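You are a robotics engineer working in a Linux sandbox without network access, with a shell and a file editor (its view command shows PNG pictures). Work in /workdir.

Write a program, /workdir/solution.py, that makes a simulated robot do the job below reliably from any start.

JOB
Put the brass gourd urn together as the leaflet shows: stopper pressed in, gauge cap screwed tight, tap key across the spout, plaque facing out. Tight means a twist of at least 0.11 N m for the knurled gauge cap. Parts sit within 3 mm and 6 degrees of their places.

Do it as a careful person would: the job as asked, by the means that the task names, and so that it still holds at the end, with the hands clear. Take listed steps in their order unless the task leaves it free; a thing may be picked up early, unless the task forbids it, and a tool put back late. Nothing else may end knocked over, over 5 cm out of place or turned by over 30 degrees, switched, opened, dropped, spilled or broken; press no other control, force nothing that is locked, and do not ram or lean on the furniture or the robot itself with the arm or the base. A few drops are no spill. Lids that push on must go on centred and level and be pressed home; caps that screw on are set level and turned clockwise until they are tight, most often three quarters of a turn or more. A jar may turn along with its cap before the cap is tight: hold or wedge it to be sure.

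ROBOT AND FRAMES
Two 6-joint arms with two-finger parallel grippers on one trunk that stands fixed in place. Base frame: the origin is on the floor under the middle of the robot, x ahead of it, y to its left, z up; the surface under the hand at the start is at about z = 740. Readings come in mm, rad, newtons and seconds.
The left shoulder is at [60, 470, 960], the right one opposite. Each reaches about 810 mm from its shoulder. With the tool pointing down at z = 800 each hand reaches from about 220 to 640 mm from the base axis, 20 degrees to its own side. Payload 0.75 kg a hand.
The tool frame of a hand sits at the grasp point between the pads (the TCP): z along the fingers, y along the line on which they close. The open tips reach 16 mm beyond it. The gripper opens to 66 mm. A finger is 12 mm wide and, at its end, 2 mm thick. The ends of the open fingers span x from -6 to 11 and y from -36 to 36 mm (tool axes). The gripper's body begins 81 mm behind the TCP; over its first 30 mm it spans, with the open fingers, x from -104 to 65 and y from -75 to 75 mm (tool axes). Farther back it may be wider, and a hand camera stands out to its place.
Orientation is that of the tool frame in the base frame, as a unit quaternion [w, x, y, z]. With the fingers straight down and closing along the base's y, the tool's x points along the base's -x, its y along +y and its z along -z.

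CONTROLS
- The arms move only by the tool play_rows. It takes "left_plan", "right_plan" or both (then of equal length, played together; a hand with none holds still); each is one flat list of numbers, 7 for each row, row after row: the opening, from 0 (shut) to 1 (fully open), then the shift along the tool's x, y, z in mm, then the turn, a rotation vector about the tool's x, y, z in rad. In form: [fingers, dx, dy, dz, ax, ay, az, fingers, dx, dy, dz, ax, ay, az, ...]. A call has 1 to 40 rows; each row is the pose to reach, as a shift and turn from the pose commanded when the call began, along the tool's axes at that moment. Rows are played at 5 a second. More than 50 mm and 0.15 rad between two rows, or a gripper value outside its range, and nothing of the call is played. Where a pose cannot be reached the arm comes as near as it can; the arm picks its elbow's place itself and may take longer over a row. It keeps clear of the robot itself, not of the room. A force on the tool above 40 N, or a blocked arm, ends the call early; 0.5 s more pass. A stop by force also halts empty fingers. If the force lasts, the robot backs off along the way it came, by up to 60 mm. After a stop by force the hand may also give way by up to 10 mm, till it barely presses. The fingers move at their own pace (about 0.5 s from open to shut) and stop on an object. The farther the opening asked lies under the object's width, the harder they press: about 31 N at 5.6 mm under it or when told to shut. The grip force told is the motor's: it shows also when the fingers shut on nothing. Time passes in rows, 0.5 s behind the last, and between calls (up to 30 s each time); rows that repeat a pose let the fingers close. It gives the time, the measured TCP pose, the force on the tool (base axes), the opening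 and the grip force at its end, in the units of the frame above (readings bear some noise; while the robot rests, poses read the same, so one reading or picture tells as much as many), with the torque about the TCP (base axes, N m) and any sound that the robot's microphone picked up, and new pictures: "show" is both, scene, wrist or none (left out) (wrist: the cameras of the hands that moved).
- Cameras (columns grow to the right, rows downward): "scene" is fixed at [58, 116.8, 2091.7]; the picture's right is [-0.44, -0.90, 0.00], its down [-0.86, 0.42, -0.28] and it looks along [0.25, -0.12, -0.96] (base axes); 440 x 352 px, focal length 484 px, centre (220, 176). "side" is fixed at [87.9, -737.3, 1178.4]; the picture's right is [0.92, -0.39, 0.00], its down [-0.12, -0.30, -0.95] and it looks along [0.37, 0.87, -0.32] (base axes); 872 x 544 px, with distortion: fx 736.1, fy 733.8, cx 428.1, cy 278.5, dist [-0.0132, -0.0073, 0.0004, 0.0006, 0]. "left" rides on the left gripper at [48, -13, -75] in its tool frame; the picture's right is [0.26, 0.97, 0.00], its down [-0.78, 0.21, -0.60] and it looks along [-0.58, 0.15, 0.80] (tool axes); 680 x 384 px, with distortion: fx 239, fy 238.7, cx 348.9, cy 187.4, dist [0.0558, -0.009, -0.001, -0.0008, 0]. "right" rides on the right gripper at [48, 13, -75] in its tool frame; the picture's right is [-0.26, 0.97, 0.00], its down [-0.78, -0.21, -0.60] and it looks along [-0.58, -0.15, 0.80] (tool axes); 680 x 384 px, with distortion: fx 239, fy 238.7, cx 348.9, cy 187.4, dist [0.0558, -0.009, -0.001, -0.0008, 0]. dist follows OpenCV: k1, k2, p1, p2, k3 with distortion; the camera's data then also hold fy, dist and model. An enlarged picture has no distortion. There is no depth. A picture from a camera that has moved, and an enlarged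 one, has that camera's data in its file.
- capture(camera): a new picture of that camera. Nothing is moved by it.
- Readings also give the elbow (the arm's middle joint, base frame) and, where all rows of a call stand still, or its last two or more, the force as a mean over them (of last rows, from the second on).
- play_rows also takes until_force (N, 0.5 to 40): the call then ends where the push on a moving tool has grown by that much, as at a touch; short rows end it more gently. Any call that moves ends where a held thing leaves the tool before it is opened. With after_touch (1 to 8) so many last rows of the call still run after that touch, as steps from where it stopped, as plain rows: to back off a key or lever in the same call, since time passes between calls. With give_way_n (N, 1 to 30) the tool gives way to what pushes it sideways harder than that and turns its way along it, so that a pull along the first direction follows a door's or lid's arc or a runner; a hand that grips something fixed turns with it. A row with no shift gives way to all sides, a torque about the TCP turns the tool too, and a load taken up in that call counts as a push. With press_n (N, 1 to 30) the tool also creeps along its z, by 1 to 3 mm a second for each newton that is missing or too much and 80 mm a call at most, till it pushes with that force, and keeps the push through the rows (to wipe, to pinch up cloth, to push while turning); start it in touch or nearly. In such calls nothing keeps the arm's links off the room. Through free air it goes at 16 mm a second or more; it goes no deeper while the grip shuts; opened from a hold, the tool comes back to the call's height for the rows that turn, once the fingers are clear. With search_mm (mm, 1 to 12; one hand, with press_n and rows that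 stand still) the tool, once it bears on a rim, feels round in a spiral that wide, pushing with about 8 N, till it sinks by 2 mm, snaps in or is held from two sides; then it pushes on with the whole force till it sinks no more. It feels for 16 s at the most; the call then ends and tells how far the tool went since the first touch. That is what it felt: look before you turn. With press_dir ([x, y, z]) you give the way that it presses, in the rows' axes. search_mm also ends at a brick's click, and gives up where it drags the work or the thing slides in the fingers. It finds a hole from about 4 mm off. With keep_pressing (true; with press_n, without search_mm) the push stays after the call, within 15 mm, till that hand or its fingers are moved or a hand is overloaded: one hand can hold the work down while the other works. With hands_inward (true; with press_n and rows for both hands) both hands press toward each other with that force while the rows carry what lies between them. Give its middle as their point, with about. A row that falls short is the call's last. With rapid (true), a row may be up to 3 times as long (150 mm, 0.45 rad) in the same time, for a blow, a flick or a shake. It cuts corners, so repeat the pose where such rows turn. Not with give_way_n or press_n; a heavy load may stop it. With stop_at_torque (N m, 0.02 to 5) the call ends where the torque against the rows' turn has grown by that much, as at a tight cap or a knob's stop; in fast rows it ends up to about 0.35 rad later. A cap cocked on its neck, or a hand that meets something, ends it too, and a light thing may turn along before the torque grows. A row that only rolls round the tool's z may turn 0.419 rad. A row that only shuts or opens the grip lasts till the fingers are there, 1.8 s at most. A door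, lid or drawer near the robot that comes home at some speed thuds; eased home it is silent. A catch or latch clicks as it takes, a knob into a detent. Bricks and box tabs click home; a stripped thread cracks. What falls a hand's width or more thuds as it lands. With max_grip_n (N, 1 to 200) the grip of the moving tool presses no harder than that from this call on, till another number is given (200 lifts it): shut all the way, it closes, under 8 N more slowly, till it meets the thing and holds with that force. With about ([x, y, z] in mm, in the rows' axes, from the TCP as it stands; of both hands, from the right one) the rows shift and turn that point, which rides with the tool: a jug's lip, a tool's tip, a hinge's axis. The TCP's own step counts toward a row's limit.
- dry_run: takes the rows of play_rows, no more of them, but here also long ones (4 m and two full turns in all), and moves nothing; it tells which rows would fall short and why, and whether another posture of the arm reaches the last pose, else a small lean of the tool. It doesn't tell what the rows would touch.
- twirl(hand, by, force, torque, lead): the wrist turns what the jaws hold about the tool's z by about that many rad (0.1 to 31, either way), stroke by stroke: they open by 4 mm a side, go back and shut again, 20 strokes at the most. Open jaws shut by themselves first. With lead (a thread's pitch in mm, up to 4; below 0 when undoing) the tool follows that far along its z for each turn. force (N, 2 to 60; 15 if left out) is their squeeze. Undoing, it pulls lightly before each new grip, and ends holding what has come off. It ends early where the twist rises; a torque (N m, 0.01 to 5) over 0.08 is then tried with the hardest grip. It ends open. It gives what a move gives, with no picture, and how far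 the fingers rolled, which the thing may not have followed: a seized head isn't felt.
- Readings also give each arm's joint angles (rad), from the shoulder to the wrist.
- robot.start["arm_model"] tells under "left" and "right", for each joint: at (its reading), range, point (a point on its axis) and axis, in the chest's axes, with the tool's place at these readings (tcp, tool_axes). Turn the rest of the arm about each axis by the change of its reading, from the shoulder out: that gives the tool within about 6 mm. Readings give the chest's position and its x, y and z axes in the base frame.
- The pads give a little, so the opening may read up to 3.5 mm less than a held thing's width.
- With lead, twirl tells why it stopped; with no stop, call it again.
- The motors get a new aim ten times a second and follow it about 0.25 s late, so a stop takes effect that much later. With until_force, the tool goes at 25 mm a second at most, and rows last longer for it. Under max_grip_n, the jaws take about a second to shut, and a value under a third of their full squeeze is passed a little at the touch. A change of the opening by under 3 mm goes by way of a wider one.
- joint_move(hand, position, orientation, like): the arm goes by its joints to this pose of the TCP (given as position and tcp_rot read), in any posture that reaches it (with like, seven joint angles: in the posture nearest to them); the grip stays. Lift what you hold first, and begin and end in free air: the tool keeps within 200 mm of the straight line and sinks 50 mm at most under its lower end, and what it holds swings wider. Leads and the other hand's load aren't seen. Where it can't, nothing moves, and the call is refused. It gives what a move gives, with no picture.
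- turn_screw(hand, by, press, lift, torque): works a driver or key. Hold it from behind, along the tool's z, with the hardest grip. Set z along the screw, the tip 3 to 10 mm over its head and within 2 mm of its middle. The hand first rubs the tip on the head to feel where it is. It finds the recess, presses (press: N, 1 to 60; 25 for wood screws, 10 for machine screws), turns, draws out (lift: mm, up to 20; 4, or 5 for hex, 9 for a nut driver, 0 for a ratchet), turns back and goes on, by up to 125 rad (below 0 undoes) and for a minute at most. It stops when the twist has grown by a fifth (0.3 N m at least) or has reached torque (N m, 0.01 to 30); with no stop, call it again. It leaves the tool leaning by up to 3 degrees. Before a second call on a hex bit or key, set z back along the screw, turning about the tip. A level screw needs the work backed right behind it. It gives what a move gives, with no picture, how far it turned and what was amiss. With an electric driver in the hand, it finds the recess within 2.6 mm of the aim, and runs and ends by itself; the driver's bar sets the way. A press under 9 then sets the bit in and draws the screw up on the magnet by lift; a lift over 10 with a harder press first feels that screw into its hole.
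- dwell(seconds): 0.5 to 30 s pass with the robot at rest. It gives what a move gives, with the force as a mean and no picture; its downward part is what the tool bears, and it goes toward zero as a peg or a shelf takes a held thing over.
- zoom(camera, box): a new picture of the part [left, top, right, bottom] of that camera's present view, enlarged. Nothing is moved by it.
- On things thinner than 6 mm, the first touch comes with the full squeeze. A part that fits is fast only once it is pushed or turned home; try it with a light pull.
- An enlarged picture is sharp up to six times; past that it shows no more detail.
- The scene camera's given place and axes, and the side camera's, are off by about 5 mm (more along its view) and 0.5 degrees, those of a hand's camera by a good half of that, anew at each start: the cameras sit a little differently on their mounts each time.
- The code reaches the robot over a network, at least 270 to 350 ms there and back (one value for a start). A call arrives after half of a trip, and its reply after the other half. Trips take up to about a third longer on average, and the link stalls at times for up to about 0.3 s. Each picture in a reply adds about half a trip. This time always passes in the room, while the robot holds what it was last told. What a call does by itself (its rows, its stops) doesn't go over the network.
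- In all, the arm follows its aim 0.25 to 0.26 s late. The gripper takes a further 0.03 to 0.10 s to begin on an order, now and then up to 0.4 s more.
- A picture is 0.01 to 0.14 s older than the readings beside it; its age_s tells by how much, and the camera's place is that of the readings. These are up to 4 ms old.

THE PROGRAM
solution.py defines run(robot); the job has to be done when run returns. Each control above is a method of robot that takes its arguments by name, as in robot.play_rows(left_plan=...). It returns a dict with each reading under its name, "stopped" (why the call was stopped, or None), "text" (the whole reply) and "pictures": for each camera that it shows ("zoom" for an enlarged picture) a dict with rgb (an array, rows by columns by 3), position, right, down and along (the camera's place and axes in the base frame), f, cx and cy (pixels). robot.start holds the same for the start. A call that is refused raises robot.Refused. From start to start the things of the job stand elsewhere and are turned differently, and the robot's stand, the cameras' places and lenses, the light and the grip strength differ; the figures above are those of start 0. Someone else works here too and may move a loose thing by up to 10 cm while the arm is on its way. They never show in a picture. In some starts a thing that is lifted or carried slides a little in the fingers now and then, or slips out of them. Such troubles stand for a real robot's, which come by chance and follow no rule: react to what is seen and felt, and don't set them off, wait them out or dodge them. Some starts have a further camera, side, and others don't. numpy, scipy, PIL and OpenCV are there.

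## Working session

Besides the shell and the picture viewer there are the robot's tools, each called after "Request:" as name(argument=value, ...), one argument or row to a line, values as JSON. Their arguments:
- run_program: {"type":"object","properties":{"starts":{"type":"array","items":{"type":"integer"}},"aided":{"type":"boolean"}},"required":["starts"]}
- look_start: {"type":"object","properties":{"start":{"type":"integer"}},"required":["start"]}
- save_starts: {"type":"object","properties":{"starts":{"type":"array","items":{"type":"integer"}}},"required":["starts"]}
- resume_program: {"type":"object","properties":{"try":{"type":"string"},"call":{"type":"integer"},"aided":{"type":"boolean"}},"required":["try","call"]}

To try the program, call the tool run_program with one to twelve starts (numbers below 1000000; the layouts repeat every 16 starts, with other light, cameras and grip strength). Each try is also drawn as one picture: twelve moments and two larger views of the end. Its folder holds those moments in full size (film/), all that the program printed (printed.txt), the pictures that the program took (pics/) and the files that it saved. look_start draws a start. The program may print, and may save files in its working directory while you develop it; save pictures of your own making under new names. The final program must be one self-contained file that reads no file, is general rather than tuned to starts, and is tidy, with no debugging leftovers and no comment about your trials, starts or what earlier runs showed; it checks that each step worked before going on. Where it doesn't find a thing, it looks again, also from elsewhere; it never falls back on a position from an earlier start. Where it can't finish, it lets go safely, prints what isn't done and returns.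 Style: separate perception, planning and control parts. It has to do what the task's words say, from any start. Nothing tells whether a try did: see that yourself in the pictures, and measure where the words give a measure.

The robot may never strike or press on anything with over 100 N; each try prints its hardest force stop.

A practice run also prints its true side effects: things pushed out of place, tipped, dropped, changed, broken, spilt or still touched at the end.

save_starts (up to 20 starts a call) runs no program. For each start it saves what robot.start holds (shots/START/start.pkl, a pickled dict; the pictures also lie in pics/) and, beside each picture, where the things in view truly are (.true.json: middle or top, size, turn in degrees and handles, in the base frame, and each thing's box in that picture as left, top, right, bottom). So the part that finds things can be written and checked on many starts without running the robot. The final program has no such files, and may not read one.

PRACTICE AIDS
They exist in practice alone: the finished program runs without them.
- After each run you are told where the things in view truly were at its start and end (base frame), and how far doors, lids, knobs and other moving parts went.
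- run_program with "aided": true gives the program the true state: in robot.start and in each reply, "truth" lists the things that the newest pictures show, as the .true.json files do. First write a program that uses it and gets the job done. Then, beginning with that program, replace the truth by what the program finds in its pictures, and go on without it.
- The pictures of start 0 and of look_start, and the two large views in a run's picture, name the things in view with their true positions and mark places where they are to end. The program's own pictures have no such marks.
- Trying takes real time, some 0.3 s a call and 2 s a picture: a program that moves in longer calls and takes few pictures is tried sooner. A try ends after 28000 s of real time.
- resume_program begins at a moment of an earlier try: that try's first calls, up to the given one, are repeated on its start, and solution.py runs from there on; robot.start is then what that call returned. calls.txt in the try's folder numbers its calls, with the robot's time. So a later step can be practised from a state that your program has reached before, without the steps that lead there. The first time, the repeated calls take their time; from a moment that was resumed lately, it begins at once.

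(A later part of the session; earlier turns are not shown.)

```bash
cd /workdir && cat src/d_*.py src/e_*.py
```

```text
# ======================================================================
# Perception I: one joint estimate of all poses and of the arms' and cameras' errors
# ======================================================================


class Belief:
    """Kalman filter over the small errors of every frame."""

    def __init__(self):
        self.cov = np.zeros((0, 0))
        self.frames = []

    def enrol(self, frame, sigma):
        size = len(self.cov)
        self.cov = np.pad(self.cov, (0, len(sigma)))
        self.cov[size:, size:] = np.diag(np.square(sigma))
        self.frames.append(frame)
        return slice(size, len(self.cov))

    def relation(self, camera, thing):
        """The thing's pose in the camera's axes, and how it depends on the errors."""
        return inverse(camera.pose) @ thing.pose, adjoint(inverse(thing.pose)) @ (thing.jacobian() - camera.jacobian())

    def observe(self, camera, thing, seen, info, pull):
        """Takes in a measured relation: quadratic cost with `info` and `pull` about the pose `seen`."""
        applied = np.zeros(len(self.cov))
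        for _ in range(3):
            now, J = self.relation(camera, thing)
            gain = self.cov @ J.T @ np.linalg.inv(np.eye(6) + info @ J @ self.cov @ J.T)
            total = gain @ (pull - info @ (to_six(inverse(seen) @ now) - J @ applied))
            for frame in self.frames:
                frame.correct((total - applied)[frame.span])
            applied = total
        self.cov -= gain @ info @ J @ self.cov
        self.cov = (self.cov + self.cov.T) / 2


def sigmas(level, height, tilt, turn):
    return np.array([level, level, height, tilt * DEG, tilt * DEG, turn * DEG])


class Frame:
    """A pose held relative to a parent frame (None: the robot's base)."""

    def __init__(self, belief, parent, local, sigma):
        self.belief, self.parent, self.local = belief, parent, local
        self.span = belief.enrol(self, sigma)

    @property
    def pose(self):
        return self.local if self.parent is None else self.parent.pose @ self.local

    def jacobian(self):
        J = np.zeros((6, len(self.belief.cov))) if self.parent is None else self.parent.jacobian()
        J[:, self.span] += adjoint(self.pose)
        return J

    def correct(self, error):
        self.local = self.local @ from_six(error)

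    def doubt(self, sigma, about=None):
        """Covariance, in the frame's axes, of a move given in the axes of the pose `about`."""
        A = np.eye(6) if about is None else adjoint(inverse(self.pose) @ about)
        return A @ np.diag(np.square(sigma)) @ A.T

    def loosen(self, cov):
        self.belief.cov[self.span, self.span] += cov

    def put(self, parent, T, sigma, about=None):
        """Starts afresh at the base-frame pose T."""
        self.parent, self.local = parent, inverse(parent.pose) @ T
        self.belief.cov[self.span, :] = self.belief.cov[:, self.span] = 0
        self.loosen(self.doubt(sigma, about))

    def hand_to(self, parent):
        """Changes the parent and keeps all that is known."""
        T, F = self.pose, np.eye(len(self.belief.cov))
        F[self.span] = adjoint(inverse(T)) @ (self.jacobian() - parent.jacobian())
        self.belief.cov = F @ self.belief.cov @ F.T
        self.parent, self.local = parent, inverse(parent.pose) @ T


class Thing(Frame):
    """`mishap` is the covariance of a shift that it may suffer unseen where it now is; `odds` are its log odds."""

    def __init__(self, belief, name):
        super().__init__(belief, None, np.eye(4), np.zeros(6))
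        self.name, self.shape = name, SHAPES[name]
        self.known, self.doubts, self.mishap, self.odds = False, 0, None, 0.0

    def cloud(self):
        return apply(self.pose, self.shape.cloud)

    def turn_round(self):
        """Takes its back for its front."""
        signs = np.array([-1, -1, 1, -1, -1, 1])
        self.local, self.mishap = self.local @ spin(np.pi), self.mishap * np.outer(signs, signs)
        self.belief.cov[self.span, :] *= signs[:, None]
        self.belief.cov[:, self.span] *= signs


class Hand:
    """Where a gripper truly is: the joint readings, plus joint offsets, bending under weight
    and a remainder that changes as the arm moves on."""

    REMAINDER = np.array([0.9, 0.9, 0.9, 0.25 * DEG, 0.25 * DEG, 0.25 * DEG])

    def __init__(self, belief, name, kinematics, q):
        self.belief, self.name, self.kinematics = belief, name, kinematics
        self.side = 1 if name == "left" else -1
        self.errors = np.zeros(18)
        self.span = belief.enrol(self, np.concatenate([
            np.array([1.5, 1.5, 1.5, 2.5, 2.5, 2.5, 0, 0.2, 0.4, 1.5, 1.0, 0]) * DEG, self.REMAINDER]))
        self.opening, self.load = FULL_OPENING, 0.0
        self.camera = self.held = self.grip = None
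        self.q = self.q_looked = q
        self.correct(0)

    def bent(self, q):
        return q + self.errors[:6] + self.errors[6:12] * self.kinematics.weight_torques(q, self.load)

    def pose_at(self, q):
        return self.kinematics.tool(self.bent(q)) @ from_six(self.errors[12:])

    def joints_for(self, T, slack=0.0):
        """The joint readings at which the tool is truly at T."""
        q = self.kinematics.solve(T @ inverse(from_six(self.errors[12:])), slack)
        return None if q is None else 2 * q - self.bent(q)

    def read(self, q):
        self.q = q
        self.pose = self.pose_at(q)

    def correct(self, error):
        self.errors += error
        self.read(self.q)

    def jacobian(self):
        twists = self.kinematics.twists(self.bent(self.q))
        J = np.zeros((6, len(self.belief.cov)))
        J[:, self.span] = np.hstack([twists, twists * self.kinematics.weight_torques(self.q, self.load),
                                     adjoint(self.pose)])
        return J

    def age(self):
        """Lets the remainder fade by the way that the arm has gone since the last picture."""
        way = np.linalg.norm((self.q - self.q_looked) * (1, 1, 1, 0.5, 0.5, 0.3))
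        kept = np.exp(-(way / 0.6) ** 2 - 0.015 * (way > 0.002))
        last, cov = slice(self.span.stop - 6, self.span.stop), self.belief.cov
        cov[last, :] *= kept
        cov[:, last] *= kept
        cov[last, last] += np.diag((1 - kept ** 2) * self.REMAINDER ** 2)
        self.errors[12:] *= kept
        self.q_looked = self.q
        self.read(self.q)

    def strain(self, amount=1.5):
        """Allows for a contact force, come or gone, that bends the arm unseen."""
        last = slice(self.span.stop - 6, self.span.stop)
        self.belief.cov[last, last] += np.diag((amount * self.REMAINDER) ** 2)

    def pieces(self, opening=None):
        """The gripper's shapes with their places in the tool's axes."""
        half = (self.opening if opening is None else opening) / 2
        return ([(FINGERS[side], shift(0, side * half, 0)) for side in (1, -1)]
                + [(shape, np.eye(4)) for shape in PALM + [LENS[self.side]]])

    def links(self, q=None):
        """Shoulder, elbow and wrist."""
        return self.kinematics.chain(self.bent(self.q if q is None else q))[2][1:4]

    def limbs(self):
        shoulder, elbow, wrist = self.links()
        return Shape([rod(shoulder, elbow, 45), rod(elbow, wrist, 40)], step=200)
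# ======================================================================
# Perception II: matching a shape's edges to a picture
# ======================================================================

BINS = 8
EDGE_ERROR, EDGE_RUN = 0.2, 20.0    # an edge may show this far off its model, alike over this length


def camera_pose(picture):
    u, _, vt = np.linalg.svd(np.column_stack([picture["right"], picture["down"], picture["along"]]))
    return pose(u @ vt, picture["position"])


def root(cov):
    values, vectors = np.linalg.eigh(cov)
    return vectors * np.sqrt(np.maximum(values, 0))


class View:
    """An undistorted picture, with the frame of the camera that took it."""

    def __init__(self, picture, camera):
        self.camera, self.focal = camera, float(picture["f"])
        self.centre = np.array([picture["cx"], picture["cy"]]) - 0.5
        self.rgb = picture["rgb"]
        self.size = np.array(self.rgb.shape[1::-1])
        self.lab = cv2.GaussianBlur(cv2.cvtColor(self.rgb.astype(np.float32) / 255, cv2.COLOR_RGB2Lab), (0, 0), 0.8)
        self.maps = {}

    def project(self, points):
        return points[..., :2] / np.maximum(points[..., 2:], 1) * self.focal + self.centre

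    def inside(self, pixels, border=4):
        return np.all((pixels > border) & (pixels < self.size - 1 - border), -1)

    def sample(self, image, pixels):
        pixels = np.asarray(pixels, np.float32)
        return cv2.remap(image, pixels[..., 0], pixels[..., 1], cv2.INTER_LINEAR, borderMode=cv2.BORDER_REPLICATE)

    @cached_property
    def tints(self):
        """Masks of what is brass-coloured, dark and colourful, judged against the table's grey."""
        rgb = cv2.GaussianBlur(self.rgb, (0, 0), 1.2).astype(np.float32) + 4
        few = rgb[::6, ::6].reshape(-1, 3)
        few = few[np.ptp(few, axis=1) < 0.25 * few.max(1)]
        grey = np.median(few[few.sum(1) >= np.percentile(few.sum(1), 70)], 0)
        red, green, blue = cv2.split(rgb / grey.astype(np.float32))
        high, low = np.maximum(red, np.maximum(green, blue)), np.minimum(red, np.minimum(green, blue))
        colourful = (low < 0.62 * high) & (high > 0.3)
        return {"brass": (blue < 0.62 * green) & (green > 0.6 * red) & (green < 1.05 * red), "dark": green < 0.6,
                "colourful": colourful, "plain": ~colourful}

    @cached_property
    def gaps(self):
        """For each of some directions: how far each pixel lies from an edge that runs that way."""
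        smooth = cv2.GaussianBlur(self.lab, (0, 0), 0.8)
        gx, gy = cv2.Sobel(smooth, -1, 1, 0, scale=1 / 8), cv2.Sobel(smooth, -1, 0, 1, scale=1 / 8)
        xx, xy, yy = (cv2.transform(a * b, np.ones((1, 3))) for a, b in ((gx, gx), (gx, gy), (gy, gy)))
        angle, strength = 0.5 * np.arctan2(2 * xy, xx - yy), np.sqrt(xx + yy)
        floor = 100 * max(0.5, 2.5 * np.median(strength[::4, ::4]))
        edges = cv2.Canny(*((100 * strength * f(angle)).astype(np.int16) for f in (np.cos, np.sin)),
                          floor, 1.8 * floor, L2gradient=True) > 0
        gaps = []
        for k in range(BINS):
            others = np.ones(edges.shape, np.uint8)
            others[edges] = np.abs(wrap(angle[edges] - k * np.pi / BINS, np.pi)) > 21 * DEG
            gaps.append(np.minimum(4 * cv2.distanceTransform(others, cv2.DIST_L2, 3), 255).astype(np.uint8))
        return gaps

    def closeness(self, tolerance):
        """Per direction and pixel: how much nearer an edge is than is usual round there."""
        level = round(3 * np.log2(tolerance))
        if level not in self.maps:
            width = 2 ** (level / 3)
            table = np.round(127 * np.exp(-0.5 * (np.arange(256) / 4 / width) ** 2)).astype(np.uint8)
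            near = [cv2.LUT(gap, table) for gap in self.gaps]
            usual = [cv2.blur(n, (int(10 * width) + 15,) * 2) for n in near]
            self.maps = {level: np.array([n.astype(np.int8) - (0.7 * u).astype(np.int8) for n, u in zip(near, usual)])}
            self.maps[level][:, [0, -1]] = self.maps[level][:, :, [0, -1]] = 0
        return self.maps[level]

    def rate(self, columns, rows, normals, tolerance):
        """Rates placings of an outline: one line of columns and rows for each."""
        width, height = self.size
        bins = np.round(np.arctan2(normals[:, 1], normals[:, 0]) * BINS / np.pi).astype(np.int32) % BINS
        cell = np.clip(rows + 0.5, 0, height - 1).astype(np.int32) + bins * np.int32(height)
        cell = cell * np.int32(width) + np.clip(columns + 0.5, 0, width - 1).astype(np.int32)
        return self.closeness(tolerance).ravel()[cell].mean(1, dtype=np.float32) / 127

    def peaks(self, pixels, normals, reach):
        """The strongest edges across each sample: their offsets and how much each is to be trusted."""
        steps = np.arange(-reach - 2, reach + 3.0)
        across = pixels[:, None] + steps[:, None] * normals[:, None]
        tangent = (normals @ [[0, 1], [-1, 0]])[:, None]
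        profile = sum(self.sample(self.lab, across + k * tangent) for k in range(-2, 3)) / 5
        slope = np.linalg.norm(profile[:, 2:] - profile[:, :-2], axis=2) / 2
        before, here, after = slope[:, :-2], slope[:, 1:-1], slope[:, 2:]
        strength = np.where((here > before) & (here >= after), here, 0)
        offset = steps[2:-2] + 0.5 * (before - after) / np.minimum(before - 2 * here + after, -1e-6)
        best = np.argsort(-strength, 1)[:, :4]
        offset, strength = np.take_along_axis(offset, best, 1), np.take_along_axis(strength, best, 1)
        return offset, np.clip((strength - 0.4) / 1.6, 0, 1) ** 0.7 * (strength / (strength[:, :1] + 1e-6)) ** 0.3


def uncovered(points, covers):
    """Which points (camera's axes) are not behind one of the covers, given as (shape, pose)."""
    free, ways = np.ones(len(points), bool), unit(points)
    for shape, T in covers:
        centre = apply(T, shape.centre)
        near = np.flatnonzero(free & (centre @ centre - (ways @ centre) ** 2 < shape.radius ** 2))
        if len(near):
            back = inverse(T)
            free[near] = first_hits(shape.solids, back[:3, 3], apply(back, points[near]))[0] > 0.998
    return free


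class Outline:
    """The edges that a view should show of a shape at the pose T (camera's axes)."""

    def __init__(self, view, shape, T, covers=(), samples=400):
        eye = inverse(T)[:3, 3]
        scale = max(apply(T, shape.centre)[2], 50) / view.focal
        step = np.clip(15 * shape.radius / samples, 4 * scale, 12 * scale + 1500 / samples)
        found = []
        for solid in shape.solids:
            where, rim = solid.pick(eye, step)
            found.append((solid.place(*where), *solid.directions(*where), rim))
        points, tangents, outward, rim = map(np.concatenate, zip(*found))
        seen = apply(T, points)
        keep = np.flatnonzero((seen[:, 2] > 25) & view.inside(view.project(seen)) & shape.shows(points, rim))
        keep = keep[first_hits(shape.solids, eye, points[keep] + 0.25 * outward[keep])[0] > 0.9995]
        keep = keep[uncovered(apply(T, points[keep] + 0.25 * outward[keep]), covers)]
        self.points, self.seen, self.count = points[keep], seen[keep], len(keep)
        self.pixels = view.project(self.seen)
        self.length, self.extent = self.count * step, self.count * step / scale
        self.worth = 1 / (1 + EDGE_RUN / step * (EDGE_ERROR / scale / 1.2) ** 2)
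        lens = np.concatenate([np.tile(np.eye(2), (self.count, 1, 1)), -self.seen[:, :2, None] / self.seen[:, 2:, None]], 2)
        lens = lens @ T[:3, :3] * (view.focal / self.seen[:, 2, None, None])
        self.normals = unit(np.einsum("nij,nj->ni", lens, tangents[keep])) @ [[0, -1], [1, 0]]
        self.motion = np.concatenate([lens, np.cross(self.points[:, None], lens)], 2)
        self.across = np.einsum("ni,nij->nj", self.normals, self.motion)
        self.swell = rim[keep] * np.sign(np.sum(self.across[:, :3] * outward[keep], 1)) * np.hypot(0.25, 0.1 / scale)

    def some(self, count):
        return np.linspace(0, self.count - 1, min(count, self.count)).astype(int)


def distinct_best(scores, places, apart, count):
    """The numbers of the best scores whose places lie apart."""
    scores, best = scores.copy(), []
    while len(best) < count and scores.max() > (0.6 * best[0][0] if best else 0):
        best.append((scores.max(), scores.argmax()))
        scores[np.linalg.norm(places - places[best[-1][1]], axis=1) < apart] = 0
    return [number for _, number in best]


def likely_moves(view, outline, cov, budget=60000):
    """Tries a grid of moves within the covariance: the best few, and the grid's tolerance in pixels."""
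    L, some = root(cov), outline.some(110)
    _, sizes, modes = np.linalg.svd(outline.across @ L / np.sqrt(outline.count), full_matrices=False)
    tolerance = 1.3
    while np.prod(2 * np.round(3 * sizes / tolerance) + 1) > budget:
        tolerance *= 1.15
    counts = np.round(3 * sizes / tolerance)
    grid = np.stack(np.meshgrid(*(np.arange(-n, n + 1) for n in counts)), -1).reshape(-1, 6) * tolerance
    unlikely = np.sum((grid / np.maximum(sizes, tolerance / 2)) ** 2, 1)
    grid, unlikely = grid[unlikely < 13], unlikely[unlikely < 13]
    moves = (grid / np.maximum(sizes, 1e-6) @ modes @ L.T).astype(np.float32)
    columns, rows = (moves @ outline.motion[some, k].T.astype(np.float32) + outline.pixels[some, k].astype(np.float32)
                     for k in (0, 1))
    scores = view.rate(columns, rows, outline.normals[some], tolerance) - 0.003 * unlikely
    return moves[distinct_best(scores, grid, 2.5 * tolerance, 3)].astype(float), tolerance


class Match:
    """Draws a shape from the pose `start` onto the picture's edges, held by the covariance about `expected`."""

    def __init__(self, view, shape, start, expected, cov, covers, tolerance):
        self.pose, self.support, self.moved = start, 0.0, False
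        prior = np.eye(7)
        prior[:6, :6] = np.linalg.inv(cov + np.diag(sigmas(0.02, 0.02, 0.02, 0.02) ** 2))
        for reach, fine in ((int(2.5 * tolerance) + 3, 1.5), (4, 0.9)):
            self.outline = outline = Outline(view, shape, self.pose, covers)
            if outline.count < 15:
                return
            offsets, trust = view.peaks(outline.pixels, outline.normals, reach)
            J, move = np.column_stack([outline.across, outline.swell]), np.zeros(7)
            drawn = prior @ np.append(to_six(inverse(self.pose) @ expected), 0)
            for width in np.geomspace(max(reach / 2.5, fine), fine, 6):
                weights = trust * np.exp(-0.5 * ((offsets - (J @ move)[:, None]) / width) ** 2)
                best = np.arange(outline.count), weights.argmax(1)
                weighted = J.T * weights[best] / max(width, 1.2) ** 2
                info, pull = weighted @ J, weighted @ offsets[best]
                move = np.linalg.solve(info + prior, pull + drawn)
            self.anchor, self.pose = self.pose, self.pose @ from_six(move[:6])
        self.weights, self.support = weights[best], float(weights[best].mean())
        share = info[:6, 6] / (info[6, 6] + 1)
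        info, pull = info[:6, :6] - np.outer(share, info[6, :6]), pull[:6] - share * pull[6]
        damping = np.linalg.inv(np.eye(6) / outline.worth + info @ self.model_error(outline.points.mean(0)))
        self.info, self.pull = damping @ info, damping @ pull

    def model_error(self, middle):
        A = adjoint(shift(*middle))
        cov = A @ np.diag(sigmas(0.1, 0.1, 0.15, 0.15) ** 2) @ A.T
        sight = 0.002 * (middle - inverse(self.pose)[:3, 3])
        cov[:3, :3] += np.outer(sight, sight)
        return cov

    def plausibility(self, expected, cov):
        """Log likelihood of such a match, if the thing lay within the covariance about `expected`."""
        before, found = (to_six(inverse(self.anchor) @ T) for T in (expected, self.pose))
        gain = (found - before) @ (self.pull - self.info @ (found + before) / 2)
        slope, widened = self.pull - self.info @ before, np.eye(6) + self.info @ cov
        return 0.5 * (slope @ cov @ np.linalg.solve(widened, slope) - np.linalg.slogdet(widened)[1]) - gain


def best_match(view, shape, expected, cov, covers, mishap=None, odds=0.0):
    """The most credible match: within the covariance, or widened by a mishap that has these log odds.
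    None if the view shows too little of the shape."""
    outline = Outline(view, shape, expected, covers)
    if outline.count < 15 or outline.extent < 90:
        return None
    cases, matches = [(cov, 0.0)] + ([] if mishap is None else [(cov + mishap, odds)]), []
    for searched, _ in cases:
        if all(match.support < 0.85 for match in matches):
            moves, tolerance = likely_moves(view, outline, searched)
            for move in moves if len(moves) else np.zeros((1, 6)):
                apart = [outline.across @ (move - to_six(inverse(expected) @ match.pose)) for match in matches]
                if all(np.sqrt(np.mean(gap ** 2)) > tolerance for gap in apart):
                    matches.append(Match(view, shape, expected @ from_six(move), expected, searched, covers, tolerance))
    weight = min(outline.length / 6, 120)
    rated = [(weight * match.support + match.plausibility(expected, case[0]) + case[1], match, case is not cases[0])
             for match in matches if match.support > 0 for case in cases]
    if not rated:
        return matches[0]
    _, best, best.moved = max(rated, key=lambda entry: entry[0])
    return best
```

```bash
cd /workdir && cat src/f_*.py
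```

```text
# ======================================================================
# Perception III: taking pictures, finding things and keeping track of them
# ======================================================================

TABLE_AREA = (215, 720, -420, 480)
SEEN_SUPPORT, FOUND_SUPPORT = 0.42, 0.52
HOLDERS = {"rack": {"key": shift(0, 0, 4), "tube": shift(100, 0, 4)}, "stand": {"plaque": shift(0, 0, 4)}}
LOOKS = {       # in the order of the search: a point of each thing, and the tint that shows how far round it
    "leaflet": ((0, 0, 0), None, 0), "urn": ((0, 0, 80), "brass", 55), "dome": ((0, 0, 45), "brass", 38),
    "rack": ((50, 0, 21), "dark", 12), "stand": ((0, 0, 14), "dark", 12), "basket": ((0, 0, 30), "plain", 22),
    "disc": ((0, 0, 3), "plain", 22), "stem": ((0, 0, 10), "plain", 21), "stopper": ((0, 0, 15), "brass", 11),
    "cap": ((0, 0, 20), "brass", 10), "key": ((0, 0, 39), "dark", 3), "tube": ((0, 0, 45), None, 0),
    "plaque": ((0, 0, 22), "dark", 2)}


def read_joints(reply, name, kinematics):
    mirror = -1 if name == "left" else 1
    q = np.delete(reply[name + "_joint angles"], 2) * (mirror, 1, 1, mirror, 1, mirror)
    return kinematics.refine(q, pose(kinematics.tool(q)[:3, :3], reply[name + "_position"]), sigmas(0.15, 0.15, 9, 9))


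def levelled(T, height=TABLE_Z):
    return pose(rot_z(heading(T)), (T[0, 3], T[1, 3], height))


def table_grid(step, area=TABLE_AREA):
    x, y = np.meshgrid(np.arange(area[0], area[1], step), np.arange(area[2], area[3], step))
    return np.column_stack([x.ravel(), y.ravel(), np.full(x.size, TABLE_Z)])


def around(point, reach):
    return point[0] - reach, point[0] + reach, point[1] - reach, point[1] + reach


def sweep(view, shape, rest, places, turns, covers):
    """Tries the shape, resting as in `rest`, at all places and turns: the best few base-frame poses."""
    to_camera, rated = inverse(view.camera.pose), []
    distance = np.linalg.norm(apply(to_camera, places), axis=1).mean()
    tolerance = max(2.0 * view.focal / distance, 1.5)
    cells = np.unique((places - places.min(0)) // (0.13 * distance), axis=0, return_inverse=True)[1].ravel()
    for cell in range(cells.max() + 1):
        near = places[cells == cell]
        middle = near.mean(0)
        shifts = ((near - middle) @ to_camera[:3, :3].T).astype(np.float32)
        for turn in turns:
            outline = Outline(view, shape, to_camera @ pose(rot_z(turn), middle) @ rest, covers, samples=100)
            if outline.count >= 15:
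                some = outline.some(70)
                x, y, z = (shifts[:, k, None] + outline.seen[some, k].astype(np.float32) for k in range(3))
                z = view.focal / z
                scores = view.rate(x * z + float(view.centre[0]), y * z + float(view.centre[1]),
                                   outline.normals[some], tolerance)
                rated += [(scores[k], *near[k], turn) for k in np.argsort(-scores)[:12]]
    if not rated:
        return []
    rated = np.array(rated)
    apart = np.column_stack([rated[:, 1:3], 25 * np.cos(rated[:, 4]), 25 * np.sin(rated[:, 4])])
    return [pose(rot_z(rated[k, 4]), rated[k, 1:4]) @ rest for k in distinct_best(rated[:, 0], apart, 14, 5)]


class Eyes:
    """Keeps the belief about hands and things up to date from pictures."""

    def __init__(self, robot):
        self.robot, self.belief, start = robot, Belief(), robot.start
        self.table = Frame(self.belief, None, np.eye(4), np.zeros(6))
        self.things = {name: Thing(self.belief, name) for name in SHAPES}
        self.overhead = Frame(self.belief, None, camera_pose(start["pictures"]["scene"]), sigmas(5, 10, 0.5, 0.5))
        self.hands, self.mounts, self.clutter = {}, {}, np.zeros((0, 3))
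        self.ground = np.zeros((0, 2))      # places that are known to be on the table
        for name, side in (("left", 1), ("right", -1)):
            kinematics = Kinematics(np.add(start["chest position"], (60, 470 * side, 0)))
            hand = self.hands[name] = Hand(self.belief, name, kinematics, read_joints(start, name, kinematics))
            self.mounts[name] = inverse(hand.pose) @ camera_pose(start["pictures"][name])
            hand.camera = Frame(self.belief, hand, self.mounts[name], sigmas(2.6, 5, 0.3, 0.3))
        for holder, stowed in HOLDERS.items():
            for name, T in stowed.items():
                self.stow(self.things[name], self.things[holder], T)
        self.lettering = 0.0        # the evidence that the plaque's text is on the side it is taken to be on

    def known(self):
        return [thing for thing in self.things.values()
                if thing.known and (not isinstance(thing.parent, Thing) or thing.parent.known)]

    def covers(self, camera, without=()):
        """All that may hide something from the camera, in its axes."""
        found = [(thing.shape, thing.pose) for thing in self.known() if thing not in without]
        for hand in self.hands.values():
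            if hand.camera is camera:
                found += [(shape, hand.pose @ T) for shape, T in hand.pieces()[:2] if hand not in without]
            else:
                found += [(shape, hand.pose @ T) for shape, T in hand.pieces()] + [(hand.limbs(), np.eye(4))]
        back = inverse(camera.pose)
        return [(shape, back @ T) for shape, T in found]

    # ---------------------------------------------------------------- pictures

    def from_above(self, area=TABLE_AREA):
        """The scene camera's picture, four times enlarged where it shows the area."""
        whole = self.robot.capture(camera="scene")["pictures"]["scene"]
        view, (height, width) = View(whole, self.overhead), whole["rgb"].shape[:2]
        places = table_grid(20, (area[0] + 25, area[1] + 40, area[2] + 40, area[3] - 40))
        pixels = view.project(apply(inverse(self.overhead.pose), np.vstack([places, places + 150 * UP])))
        big = cv2.resize(whole["rgb"], None, fx=4, fy=4, interpolation=cv2.INTER_CUBIC).astype(np.float32)
        gains = [1.0]
        for column, row in np.unique(pixels[view.inside(pixels)] // (width / 4, height / 4), axis=0):
            box_ = [int(v) for v in np.array([column, row, column + 1, row + 1]) * (width, height, width, height) / 4]
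            tile = self.robot.zoom(camera="scene", box=box_)["pictures"]["zoom"]
            scale = 4 * whole["f"] / tile["f"]
            offset = 4 * np.array([whole["cx"], whole["cy"]]) - 0.5 - scale * (np.array([tile["cx"], tile["cy"]]) - 0.5)
            placed = cv2.warpAffine(tile["rgb"], np.column_stack([scale * np.eye(2), offset]), big.shape[1::-1],
                                    borderMode=cv2.BORDER_REPLICATE)
            part = slice(4 * box_[1], 4 * box_[3]), slice(4 * box_[0], 4 * box_[2])
            unclipped = np.maximum(big[part], placed[part]).max(2) < 250
            gains.append(big[part][unclipped].mean() / placed[part][unclipped].mean())
            big[part] = placed[part] * gains[-1]
        rgb = np.clip(big / max(gains) + 0.5, 0, 255).astype(np.uint8)
        return View({"rgb": rgb, **{key: 4 * whole[key] for key in ("f", "cx", "cy")}}, self.overhead)

    def from_hand(self, hand, points=None, margin=12):
        """A picture of the hand's camera, enlarged on the base-frame points."""
        lens = self.robot.start["pictures"][hand.name]
        size = np.array(lens["rgb"].shape[1::-1], float)
        low, high = np.zeros(2), size
        if points is not None:
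            seen = apply(inverse(hand.camera.pose), points)
            depth = np.maximum(seen[:, 2:], 40)
            pixels = np.clip(seen[:, :2] / depth * lens["f"] + (lens["cx"], lens["cy"]), 0, size)
            half = size * np.clip(((np.ptp(pixels, axis=0) / 2 + margin * lens["f"] / depth.mean()) / size).max(),
                                  max(0.11 * lens["f"] / depth.mean(), 0.1), 0.5)
            middle = np.clip((pixels.min(0) + pixels.max(0)) / 2, half, size - half)
            low, high = middle - half, middle + half
        picture = self.robot.zoom(camera=hand.name, box=[round(v) for v in (*low, *high)])["pictures"]["zoom"]
        read = camera_pose(picture) @ inverse(self.mounts[hand.name])
        hand.read(hand.kinematics.refine(hand.q, read, sigmas(0.1, 0.1, 0.05, 0.05)))
        hand.age()
        return View(picture, hand.camera)

    # ---------------------------------------------------------------- tracking

    def check(self, view, thing, needed=SEEN_SUPPORT):
        """Measures the thing in the view. True: seen; False: not where it should be; None: hidden."""
        expected, J = self.belief.relation(view.camera, thing)
        match = best_match(view, thing.shape, expected, J @ self.belief.cov @ J.T, self.covers(view.camera, [thing]),
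                           thing.mishap, thing.odds)
        if match is None or match.support < needed:
            return match and (False if match.outline.length > 2.5 * thing.shape.radius else None)
        if match.moved:
            thing.loosen(thing.mishap)
        self.belief.observe(view.camera, thing, match.anchor, match.info, match.pull)
        if thing.name == "plaque":
            self.read_plaque(view, thing, match.pose)
        return True

    def read_plaque(self, view, plaque, T):
        """Tells the plaque's lettered face (its -y) from its plain back, and turns its frame round if need be."""
        eye = inverse(T)[:3, 3] - (0, 0, 24)
        side, facing = np.sign(eye[1]), abs(unit(eye)[1])
        if view.focal * facing / np.linalg.norm(eye) < 0.8 or facing < 0.3:
            return
        x, z = np.meshgrid(np.arange(-18, 18.1, 0.5), np.arange(6, 38.1, 0.5))
        seen = apply(T, np.stack([x, np.full(x.shape, 3.5 * side), z], -1))
        pixels = view.project(seen)
        shown = view.inside(pixels) & uncovered(seen.reshape(-1, 3), self.covers(view.camera, [plaque])).reshape(x.shape)
        shown = cv2.erode(shown.astype(np.uint8), np.ones((7, 7), np.uint8)) > 0
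        if shown.mean() > 0.35:
            yellow = view.sample(view.lab, pixels) @ np.array([1, -0.5, 1], np.float32)
            strokes = cv2.morphologyEx(yellow, cv2.MORPH_TOPHAT, np.ones((9, 9), np.uint8))
            self.lettering -= side * np.clip(np.log(strokes[shown].mean() / 2.0 + 1e-3), -1, 1)
        if self.lettering < 0:
            self.lettering = -self.lettering
            plaque.turn_round()

    def look(self, hand, wanted=(), points=None):
        """Takes a picture with the hand and measures all that shows in it; tells how the wanted things fared."""
        view, outcome = self.from_hand(hand, points), {}
        if points is None and hand.held is None:
            self.check_fingers(view, hand)
        for thing in sorted(self.known(), key=lambda thing: -thing.shape.radius):
            if thing in wanted:
                outcome[thing] = self.check(view, thing)
            elif thing.name != "leaflet" and self.shows_well(view, thing):
                self.check(view, thing, needed=0.55)
        return [outcome.get(thing) for thing in wanted]

    def shows_well(self, view, thing):
        T = self.belief.relation(view.camera, thing)[0]
        return Outline(view, thing.shape, T, self.covers(view.camera, [thing]), samples=100).extent > 250

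    def check_fingers(self, view, hand):
        """Measures where the hand's camera sits, by the fingers in its picture."""
        expected, J = self.belief.relation(view.camera, hand)
        match = best_match(view, Jaws(hand.opening), expected, J @ self.belief.cov @ J.T, [])
        if match is None or match.support < 0.6:
            return False
        damping = np.linalg.inv(np.eye(6) + match.info @ np.diag(sigmas(0.4, 0.4, 0.4, 0.4) ** 2))
        self.belief.observe(view.camera, hand, match.anchor, damping @ match.info, damping @ match.pull)
        return True

    # ---------------------------------------------------------------- handling

    @staticmethod
    def gripped(thing, hand, grip):
        """Notes that the fingers have centred the thing between them and that it now rides with the hand."""
        thing.hand_to(hand)
        thing.doubts = 0
        thing.local[1, 3] -= apply(thing.local, (0, 0, grip.height))[1]
        pads = hand.pose @ shift(*PAD)
        thing.loosen(thing.doubt(np.array([0.8, 0.5, 0.8, 1.2 * DEG, 2 * DEG, 1.2 * DEG]), pads))
        thing.mishap = thing.doubt(np.array([3, 0.5, 3, 2.5 * DEG, 8 * DEG, 2.5 * DEG]), pads)
        thing.mishap, thing.odds = thing.mishap + thing.doubt(sigmas(0, 3, 0, 0)), -2.0
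        hand.held, hand.grip, hand.load = thing, grip, PARTS[thing.name].mass if thing.name in PARTS else 0.0
        hand.read(hand.q)
        hand.strain(1.0)

    def released(self, hand, in_urn):
        """Notes that the held thing now stands in its seat or on the table."""
        thing = hand.held
        if in_urn:
            self.seat(thing, thing.pose)
        else:
            self.stand(thing, levelled(thing.pose), 2, 0 if thing.shape.round else 4)
        self.emptied(hand)

    def lost(self, hand):
        """Notes that the held thing has left the hand: for its seat if it was over it, else for the table."""
        thing, urn = hand.held, self.things["urn"]
        if thing.name in PARTS and np.linalg.norm((urn.pose @ PARTS[thing.name].seat - thing.pose)[:2, 3]) < 15:
            self.seat(thing, thing.pose)
            thing.doubts = 1
        else:
            self.mislaid(thing)
        self.emptied(hand)

    def mislaid(self, thing):
        self.stand(thing, levelled(thing.pose), 10, 10)
        thing.known = False

    def seat(self, thing, T, sure=True):
        """Notes that the part has come from the pose T to rest in its seat, or about there."""
        urn, part, turn = self.things["urn"], PARTS[thing.name], 0 if thing.shape.round else 2
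        seat = (urn.pose @ part.seat)[:3, 3]
        T = levelled(T, seat[2] + np.clip(T[2, 3] - seat[2], 0, part.proud))
        T[:2, 3] = seat[:2] + np.clip((T[:2, 3] - seat[:2]) / 2, -1, 1)
        thing.put(urn, T, sigmas(0.8, 0.8 + part.proud / 3, 1, turn))
        thing.mishap = thing.doubt(sigmas(2.5, 4, 4, 4 * turn) if sure else sigmas(3, part.mouths[-1].height / 2, 5, 8 * turn))
        thing.odds = -4.0

    @staticmethod
    def emptied(hand):
        hand.held, hand.load = None, 0.0
        hand.read(hand.q)
        hand.strain()

    def stand(self, thing, T, place, turn):
        """Notes that the thing rests on the table at T, good to so many mm and degrees."""
        level = pose(None, T[:3, 3])
        thing.put(self.table, T, sigmas(place, 0.3, 0.1, turn), about=level)
        thing.known, thing.doubts, thing.mishap = True, 0, thing.doubt(sigmas(4, 0, 0, 3 * (turn > 0)), about=level)
        thing.odds = -7.0 if thing.name == "urn" else -4.0

    def wrung(self, hand, turn):
        """Allows for a stroke that has lowered the cap and dragged the urn by about so many degrees."""
        urn, cap = self.things["urn"], self.things["cap"]
        urn.loosen(urn.doubt(sigmas(0.5 * turn, 0, 0, turn)))
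        cap.loosen(cap.doubt(sigmas(0.1, 0.3, 0.2, 0)))
        hand.strain(0.7)

    # ---------------------------------------------------------------- searching

    def free_places(self, view, name, area):
        """Places in view that are not taken and show the thing's tint."""
        (_, _, height), tint, radius = LOOKS[name]
        places = table_grid(3.0, area)
        seen = apply(inverse(view.camera.pose), places + height * UP)
        pixels = view.project(seen)
        keep = view.inside(pixels) & (seen[:, 2] > 60)
        if tint and keep.any():
            width = int(1.6 * radius * view.focal / np.median(seen[keep, 2])) + 1
            share = cv2.blur(view.tints[tint].astype(np.float32), (width, width))
            share = cv2.dilate(share, np.ones((int(12 * view.focal / np.median(seen[keep, 2])) + 1,) * 2))
            keep[keep] = share[tuple(pixels[keep].astype(int).T[::-1])] > (0.75 if radius > 20 else 0.4)
        keep[keep] = uncovered(seen[keep], self.covers(view.camera))
        for thing in self.known():
            local = apply(inverse(thing.pose), places[keep] + 10 * UP)
            behind = (local[:, 0] > 0) & (np.abs(local[:, 1]) < 210) & (thing.name == "leaflet")
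            keep[keep] = (thing.shape.distance(local, 7) > 6) & ~behind
        return places[keep]

    def find(self, view, name, area=TABLE_AREA):
        """Searches the table for the thing, and takes it into the belief if it shows."""
        thing = self.things[name]
        carried = [solid.moved(other.local) for other in self.things.values() if other.parent is thing and other.known
                   for solid in other.shape.solids]
        shape = Shape(thing.shape.solids + carried, step=8) if carried else thing.shape
        turns = [0.0] if shape.round else np.arange(0, 2 * np.pi, min(5 / shape.radius, 0.15))
        if name == "leaflet":
            area, turns = (560, 820, -200, 300), np.arange(-25, 26, 1.5) * DEG
        places, covers, rated = self.free_places(view, name, area), self.covers(view.camera), [(0, None, None)]
        last = thing.pose
        rest = shift(*LOOKS[name][0] * np.array([-1, -1, 0]))
        for T in sweep(view, shape, rest, places, turns, covers) if len(places) else ():
            thing.put(self.table, T, sigmas(3, 0.3, 0.1, 0 if shape.round else 3), about=pose(None, T[:3, 3]))
            expected, J = self.belief.relation(view.camera, thing)
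            match = best_match(view, shape, expected, J @ self.belief.cov @ J.T, covers)
            if match:
                shown = match.outline.count / Outline(view, shape, match.pose).count
                rated.append((match.support * min(shown + 0.2, 1), match, T))
        rating, match, T = max(rated, key=lambda entry: entry[0])
        if rating < FOUND_SUPPORT:
            thing.put(self.table, last, sigmas(10, 0.3, 0.1, 10))
            return False
        self.stand(thing, T, 40, 0 if shape.round else 20)
        self.belief.observe(view.camera, thing, match.anchor, match.info, match.pull)
        return True

    def find_again(self, view, name):
        """Searches first round the place where the thing was last seen, then all over."""
        last = self.things[name].pose[:3, 3]
        return bool(last.any()) and self.find(view, name, around(last, 135)) or self.find(view, name)

    @staticmethod
    def stow(thing, holder, T):
        """Notes that the thing stands loosely in a holder."""
        turn = {"key": 4, "plaque": 2}.get(thing.name, 0)
        thing.put(holder, T, sigmas(0.8, 0.4, 1.2, turn))
        thing.known, thing.mishap, thing.odds = True, thing.doubt(sigmas(1.5, 2, 2, 2 * turn)), -4.0

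    def note_clutter(self, view):
        """Takes colourful patches that belong to nothing known for low obstacles."""
        mask, back = view.tints["colourful"].astype(np.uint8), inverse(view.camera.pose)
        for thing in self.known():
            hull = cv2.convexHull(view.project(apply(back, thing.cloud())).astype(np.int32))
            cv2.polylines(cv2.fillConvexPoly(mask, hull, 0), [hull], True, 0, 15)
        mask = cv2.morphologyEx(mask, cv2.MORPH_OPEN, np.ones((5, 5), np.uint8))
        places = table_grid(5.0) + 12 * UP
        pixels = view.project(apply(back, places))
        keep = view.inside(pixels)
        self.clutter = places[keep][mask[tuple(pixels[keep].astype(int).T[::-1])] > 0]
        points = np.vstack([thing.cloud() for thing in self.known()])
        self.ground = np.vstack([self.ground, points[points[:, 2] < TABLE_Z + 8, :2][::5]])
```

```bash
cd /workdir && cat src/g_*.py
```

```text
# ======================================================================
# Planning: holds, strokes and routes that the arms reach and that touch nothing
# ======================================================================

TILTS = np.array([28, 32, 23, 38, 16, 45, 8, 53, 0, 62]) * DEG
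PLATFORM_X, PLATFORM_Z = 170.0, 838.0
GOOD_ENOUGH = 0.55


def rest_pose(hand):
    """Out of the way and of the scene camera's sight, with the hand's camera facing the work."""
    return tool_pose((285, 430 * hand.side, 1030), -62 * DEG * hand.side, 34 * DEG)


def ease(q):
    """From 1 down to 0 as the joints near their limits, the straight wrist or the stretched elbow."""
    if q is None:
        return 0.0
    return min(np.min((q - LOW_LIMIT) / (0.3, 0.3, 0.75, 0.3, 0.3, 0.3)), np.min((HIGH_LIMIT - q) / 0.25), 1)


def ways_in(part, grip):
    return [spin(bearing - grip.bearings[0]) @ pose(rot_x(lean_)) for lean_ in part.leans for bearing in grip.bearings]


def loose(part):
    """The part as one that is only to be stood on the table."""
    return replace(part, mouths=(Mouth(25),), leans=(0.0,))


class Body:
    """A gripper, and what it holds, as points in the tool's axes; each point needs some room round it."""

    def __init__(self, hand, opening, held=None):
        pieces = hand.pieces(opening) + [(FINGERTIPS[side], shift(0, side * opening / 2, 0)) for side in (1, -1)]
        if held:
            pieces.append((held.shape, held.local))
        self.points = np.vstack([apply(T, shape.cloud) for shape, T in pieces])
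        self.padding = 0.025 * np.linalg.norm(self.points - PAD, axis=1)


class Room:
    """What a hand has to keep clear of, with the things at the given poses."""

    def __init__(self, eyes, hand, poses, without=()):
        self.bodies = [(SHAPES[name], T, 0) for name, T in poses.items() if name not in without]
        for other in eyes.hands.values():
            if other is not hand:
                T = rest_pose(other)
                self.bodies += [(shape, T @ place, 15) for shape, place in other.pieces()]
        self.centres = np.array([apply(T, shape.centre) for shape, T, _ in self.bodies])
        self.radii = np.array([shape.radius + extra for shape, _, extra in self.bodies])
        self.clutter = cKDTree(eyes.clutter[:, :2]) if len(eyes.clutter) else None

    def clearance(self, body, T, cap):
        """How far the body, with the tool at T, stays from everything; `cap` at the most."""
        points = apply(T, body.points)
        low, high, reach = points.min(0), points.max(0), cap + 6
        gaps = np.minimum(points[:, 2] - TABLE_Z, np.maximum(points[:, 0] - PLATFORM_X, points[:, 2] - PLATFORM_Z))
        apart = np.linalg.norm(self.centres - np.clip(self.centres, low, high), axis=1) - self.radii
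        for number in np.flatnonzero(apart < reach):
            shape, place, extra = self.bodies[number]
            gaps = np.minimum(gaps, shape.distance(apply(inverse(place), points), reach + extra) - extra)
        above = points[:, 2] - TABLE_Z - 20
        near = above < reach
        if self.clutter and near.any():
            beside = self.clutter.query(points[near, :2], distance_upper_bound=reach + 5)[0] - 5
            gaps[near] = np.minimum(gaps[near], np.maximum(beside, above[near]))
        return min((gaps - body.padding).min(), cap)


@dataclass(frozen=True)
class Hold:
    quality: float
    hand: Hand = None
    grip: Grip = None
    grasp: np.ndarray = None    # the tool in the part's axes
    turn: float = 0.0           # for a stroke: how far the hand swings round the part's axis


class Planner:
    def __init__(self, eyes):
        self.eyes = eyes
        self.whim, self.chance = 0.0, np.random.default_rng(0)      # after setbacks, choices are varied

    def poses(self):
        return {thing.name: thing.pose for thing in self.eyes.known()}

    # ---------------------------------------------------------------- holds

    @staticmethod
    def reach(hand, T, rise):
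        """How easily the arm goes straight up and down between T and `rise` above it."""
        low = hand.kinematics.solve(T)
        high = None if low is None else hand.kinematics.solve(raised(T, rise))
        if high is None or np.abs(high - low).max() > 0.012 * rise + 0.3:
            return 0.0
        return min(ease(low), ease(high) + 0.15, ease(hand.kinematics.solve(raised(T, rise / 2))))

    @staticmethod
    def leeway(room, body, T, rise):
        """How freely the gripper goes straight up and down there, from 1 down to 0."""
        least = 1.0
        for height in (0, 8, 20, 35, 55, 80, 110):
            if height < rise and least > 0:
                least = min(least, room.clearance(body, raised(T, height), 5) / 5)
        return least

    def best_of(self, hand, room, body, tools, rise, floor):
        """The quality and number of the best of the tool poses, if it beats `floor`. The first wins a tie."""
        reach = np.array([self.reach(hand, T, rise) for T in tools]) - 1e-6 * np.arange(len(tools))
        reach *= 1 - self.whim * self.chance.random(len(tools))
        best = floor, None
        for number in np.argsort(-reach):
            if reach[number] <= best[0]:
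                break
            worth = min(reach[number], 0.1 * reach[number] + 0.9 * self.leeway(room, body, tools[number], rise))
            best = max(best, (worth, number), key=lambda entry: entry[0])
        return best

    def transfer(self, part, source, target, before, after, flips=(False,)):
        """The best hold for taking the part from `source`, among the things `before`, to `target`."""
        best, rise = Hold(0.1), part.mouths[0].height + 12
        for hand in self.eyes.hands.values():
            rooms = [Room(self.eyes, hand, poses, [part.name]) for poses in (before, after)]
            for grip in part.grips:
                body = Body(hand, grip.opening)
                for tilt, flipped in itertools.product(TILTS, flips):
                    merit = 1 - abs(tilt - 28 * DEG) * 0.5 - 0.2 * flipped - self.whim * self.chance.random()
                    if merit <= best.quality:
                        continue
                    grasps = [tool_pose((0, 0, grip.height), bearing, tilt, flipped) for bearing in grip.bearings]
                    floor = best.quality / merit
                    tools = [target @ way @ grasps[0] for way in ways_in(part, grip)]
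                    put, way = self.best_of(hand, rooms[1], body, tools, rise, floor)
                    if way is not None:
                        take, way = self.best_of(hand, rooms[0], body, [source @ G for G in grasps], 40, floor)
                    if way is not None:
                        best = Hold(merit * min(put, take), hand, grip, grasps[way])
        return best if best.hand else Hold(0.0)

    def way_in(self, hand, part, grip, target):
        """The pose, relative to `target`, in which the held part is best put there."""
        ways, held = ways_in(part, grip), inverse(self.eyes.things[part.name].local)
        room, tools = Room(self.eyes, hand, self.poses(), [part.name]), [target @ way @ held for way in ways]
        best = self.best_of(hand, room, Body(hand, grip.opening), tools, part.mouths[0].height + 12, 0.03)[1]
        return None if best is None else ways[best]

    def stroke(self, name, grip, poses, wanted, hands=None):
        """The hold with which a hand turns the thing farthest, up to the angle `wanted`."""
        best, step = Hold(0.0), np.sign(wanted) * 10 * DEG
        bearings = np.arange(36) * step - heading(poses[name])
        for hand in hands or self.eyes.hands.values():
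            room, body = Room(self.eyes, hand, poses, [name]), Body(hand, grip.opening)
            for tilt in TILTS[[0, 3, 4, 5]]:
                grasps = [tool_pose((0, 0, grip.height), bearing, tilt) for bearing in bearings]
                worth = np.array([self.reach(hand, poses[name] @ G, 25) for G in grasps])
                for k in np.flatnonzero(worth > 0.35):
                    worth[k] = min(worth[k], self.leeway(room, body, poses[name] @ grasps[k], 25))
                for first, count in itertools.product(range(36), range(1, int(np.ceil(wanted / step)) + 1)):
                    least, turn = np.roll(worth, -first)[:count + 1].min(), min(count * abs(step), abs(wanted))
                    if least > 0.35 and turn * (1 + 0.3 * least) > best.quality:
                        best = Hold(turn * (1 + 0.3 * least), hand, grip, grasps[first], np.sign(wanted) * turn)
        return best

    # ---------------------------------------------------------------- the urn's turn, and free places

    def workability(self, urn, floor):
        """How well the parts round the urn's belly can be fitted if it stands so."""
        now, least = self.poses(), 1.0
        poses = {**now, "urn": urn}
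        for part in PARTS.values():
            seat = urn @ part.seat
            if part.seat[:2, 3].any() and least > floor:
                direct = self.transfer(part, now[part.name], seat, {**poses, "urn": now["urn"]}, poses).quality
                relayed = 0.8 * self.transfer(part, seat, seat, poses, poses).quality if direct < GOOD_ENOUGH else 0
                least = min(least, max(direct, relayed))
            poses[part.name] = seat
        if least > floor:
            least = min(least, abs(self.stroke("cap", PARTS["cap"].grips[0], poses, -90 * DEG).turn) / (80 * DEG))
        return least

    def in_the_way(self, turn):
        """The things that the urn would sweep against in turning so far."""
        poses, urn = self.poses(), SHAPES["urn"]
        steps = [inverse(poses["urn"] @ spin(angle)) for angle in np.linspace(0, turn, int(abs(turn) / 0.08) + 2)[1:]]
        return [name for name, T in poses.items() if name != "urn" and self.eyes.things[name].parent.parent is None
                and min(urn.distance(apply(back @ T, SHAPES[name].cloud), 10).min() for back in steps) < 7]

    def urn_turn(self):
        """The angle by which the urn has to be turned on the spot; 0 if all can be reached as it stands."""
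        urn = self.eyes.things["urn"].pose
        best, best_turn = self.workability(urn, 0), 0.0
        facing = wrap(-np.pi / 2 - heading(urn))       # this turn brings the tap toward the robot
        for extra in np.array([0, 12, -12, 24, -24, 40, -40, 60, -60, 80]) * DEG:
            if best >= GOOD_ENOUGH:
                break
            worth = self.workability(urn @ spin(facing + extra), best + 0.08)
            if worth > best + 0.08:
                best, best_turn = worth, wrap(facing + extra)
        if best_turn == 0:
            return 0.0
        ways = best_turn, best_turn - np.sign(best_turn) * 2 * np.pi
        return min(ways, key=lambda turn: abs(turn) + sum(3 if name in PARTS else 30 for name in self.in_the_way(turn)))

    def free_spots(self, name, keep_off=0.0):
        """Upright poses on the table with room all round, the roomiest first."""
        poses, places = self.poses(), table_grid(20, (260, 600, -260, 280))
        stands = Delaunay(self.eyes.ground)
        places = places[stands.find_simplex(places[:, :2]) >= 0]
        room = np.linalg.norm(places - poses["urn"][:3, 3], axis=1) - keep_off
        for other, T in poses.items():
            if other != name:
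                room = np.minimum(room, cKDTree(apply(T, SHAPES[other].cloud)[:, :2]).query(places[:, :2])[0])
        if len(self.eyes.clutter):
            room = np.minimum(room, cKDTree(self.eyes.clutter[:, :2]).query(places[:, :2])[0])
        room -= SHAPES[name].high[:2].max() + 12
        return [pose(None, places[k]) for k in distinct_best(np.sqrt(np.maximum(room, 0)), places, 45, 12)]

    def detour(self, part, before, after, keep_off=0.0):
        """For a part that cannot go straight to its seat: a hold for now, and the spot to stand it on."""
        now, best = self.poses(), (0.0, Hold(0.0), None)
        seat, bare = after["urn"] @ part.seat, loose(part)
        for spot in self.free_spots(part.name, keep_off):
            for T in [spot] if SHAPES[part.name].round else [spot @ spin(k * np.pi / 4) for k in range(8)]:
                later = self.transfer(part, T, seat, before, after).quality
                first = self.transfer(bare, now[part.name], T, now, now) if later > best[0] else Hold(0.0)
                best = max(best, (min(later, first.quality), first, T), key=lambda entry: entry[0])
                if best[0] > 0.7:
                    return best
        return best

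    # ---------------------------------------------------------------- routes

    def vantage(self, hand, point, bearing, tilt, distance):
        """A free pose from which the hand's camera sees the point clear of the fingers, or None."""
        room, body = Room(self.eyes, hand, self.poses()), Body(hand, hand.opening, hand.held)
        for extra in (0, 40, 80, 120):
            T = tool_pose((0, 0, 0), bearing, tilt)
            camera = T @ hand.camera.local
            T = shift(*point - apply(camera, (distance + extra) * unit((-0.08, -0.33, 1)))) @ T
            if ease(hand.kinematics.solve(T)) > 0.3 and room.clearance(body, T, 30) >= 30:
                return T
        return None

    def is_clear(self, hand):
        """Whether the hand, with what it holds, is well away from everything."""
        room = Room(self.eyes, hand, self.poses(), [hand.held.name] if hand.held else ())
        return room.clearance(Body(hand, hand.opening, hand.held), hand.pose, 10) >= 10

    def route(self, hand, goal):
        """Joint stations from where the hand is to the pose `goal`, or None."""
        room = Room(self.eyes, hand, self.poses(), [hand.held.name] if hand.held else ())
        body, ends = Body(hand, hand.opening, hand.held), (hand.pose, goal)
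        floors = [min(room.clearance(body, T, 20), 20) - 1.5 for T in ends]
        last = hand.joints_for(goal, slack=0.12)
        if last is None:
            return None

        def clear(q, to, margin):
            moved = np.linalg.norm(apply(hand.pose_at(to), body.points[::40]) - apply(hand.pose_at(q), body.points[::40]),
                                   axis=1).max()
            for part in np.linspace(0, 1, int(moved / 14) + 2)[1:]:
                T = hand.pose_at(q + part * (to - q))
                needed = min(margin, *(floor + 0.12 * np.linalg.norm((T - end)[:3, 3]) for floor, end in zip(floors, ends)))
                if room.clearance(body, T, margin) < needed:
                    return False
            return True

        def ladder(T, q, margin):
            """Ways up and back from one end of the route."""
            back = unit(np.append((hand.kinematics.shoulder - T[:3, 3])[:2], 0))
            ways = [[q]]
            for lift, away in ((30, 0), (30, 0), (40, 0), (40, 0), (40, 20), (40, 20), (40, 20), (40, 20)):
                for draw in (away, 40):
                    above = shift(*(lift * UP + draw * back)) @ T
                    step = hand.joints_for(above, slack=0.05)
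                    if step is not None and np.abs(step - ways[-1][-1]).max() < 1 and clear(ways[-1][-1], step, margin):
                        T = above
                        ways.append(ways[-1] + [step])
                        break
                else:
                    break
            return ways

        resting = hand.kinematics.solve(rest_pose(hand))
        high = hand.kinematics.solve(raised(rest_pose(hand), 130))
        for margin in (20, 9):
            if clear(hand.q, last, margin):
                return [last]
            ups, downs = ladder(hand.pose, hand.q, margin), ladder(goal, last, margin)
            pairs = sorted(itertools.product(ups, downs), key=lambda pair: len(pair[0]) + len(pair[1]))
            for up, down in pairs[1:]:
                if clear(up[-1], down[-1], margin):
                    return up[1:] + down[::-1]
            for via in (resting, high):
                up, down = ([way for way in ways if clear(way[-1], via, margin)][:1] for ways in (ups, downs))
                if up and down:
                    return up[0][1:] + [via] + down[0][::-1]
        return None
```

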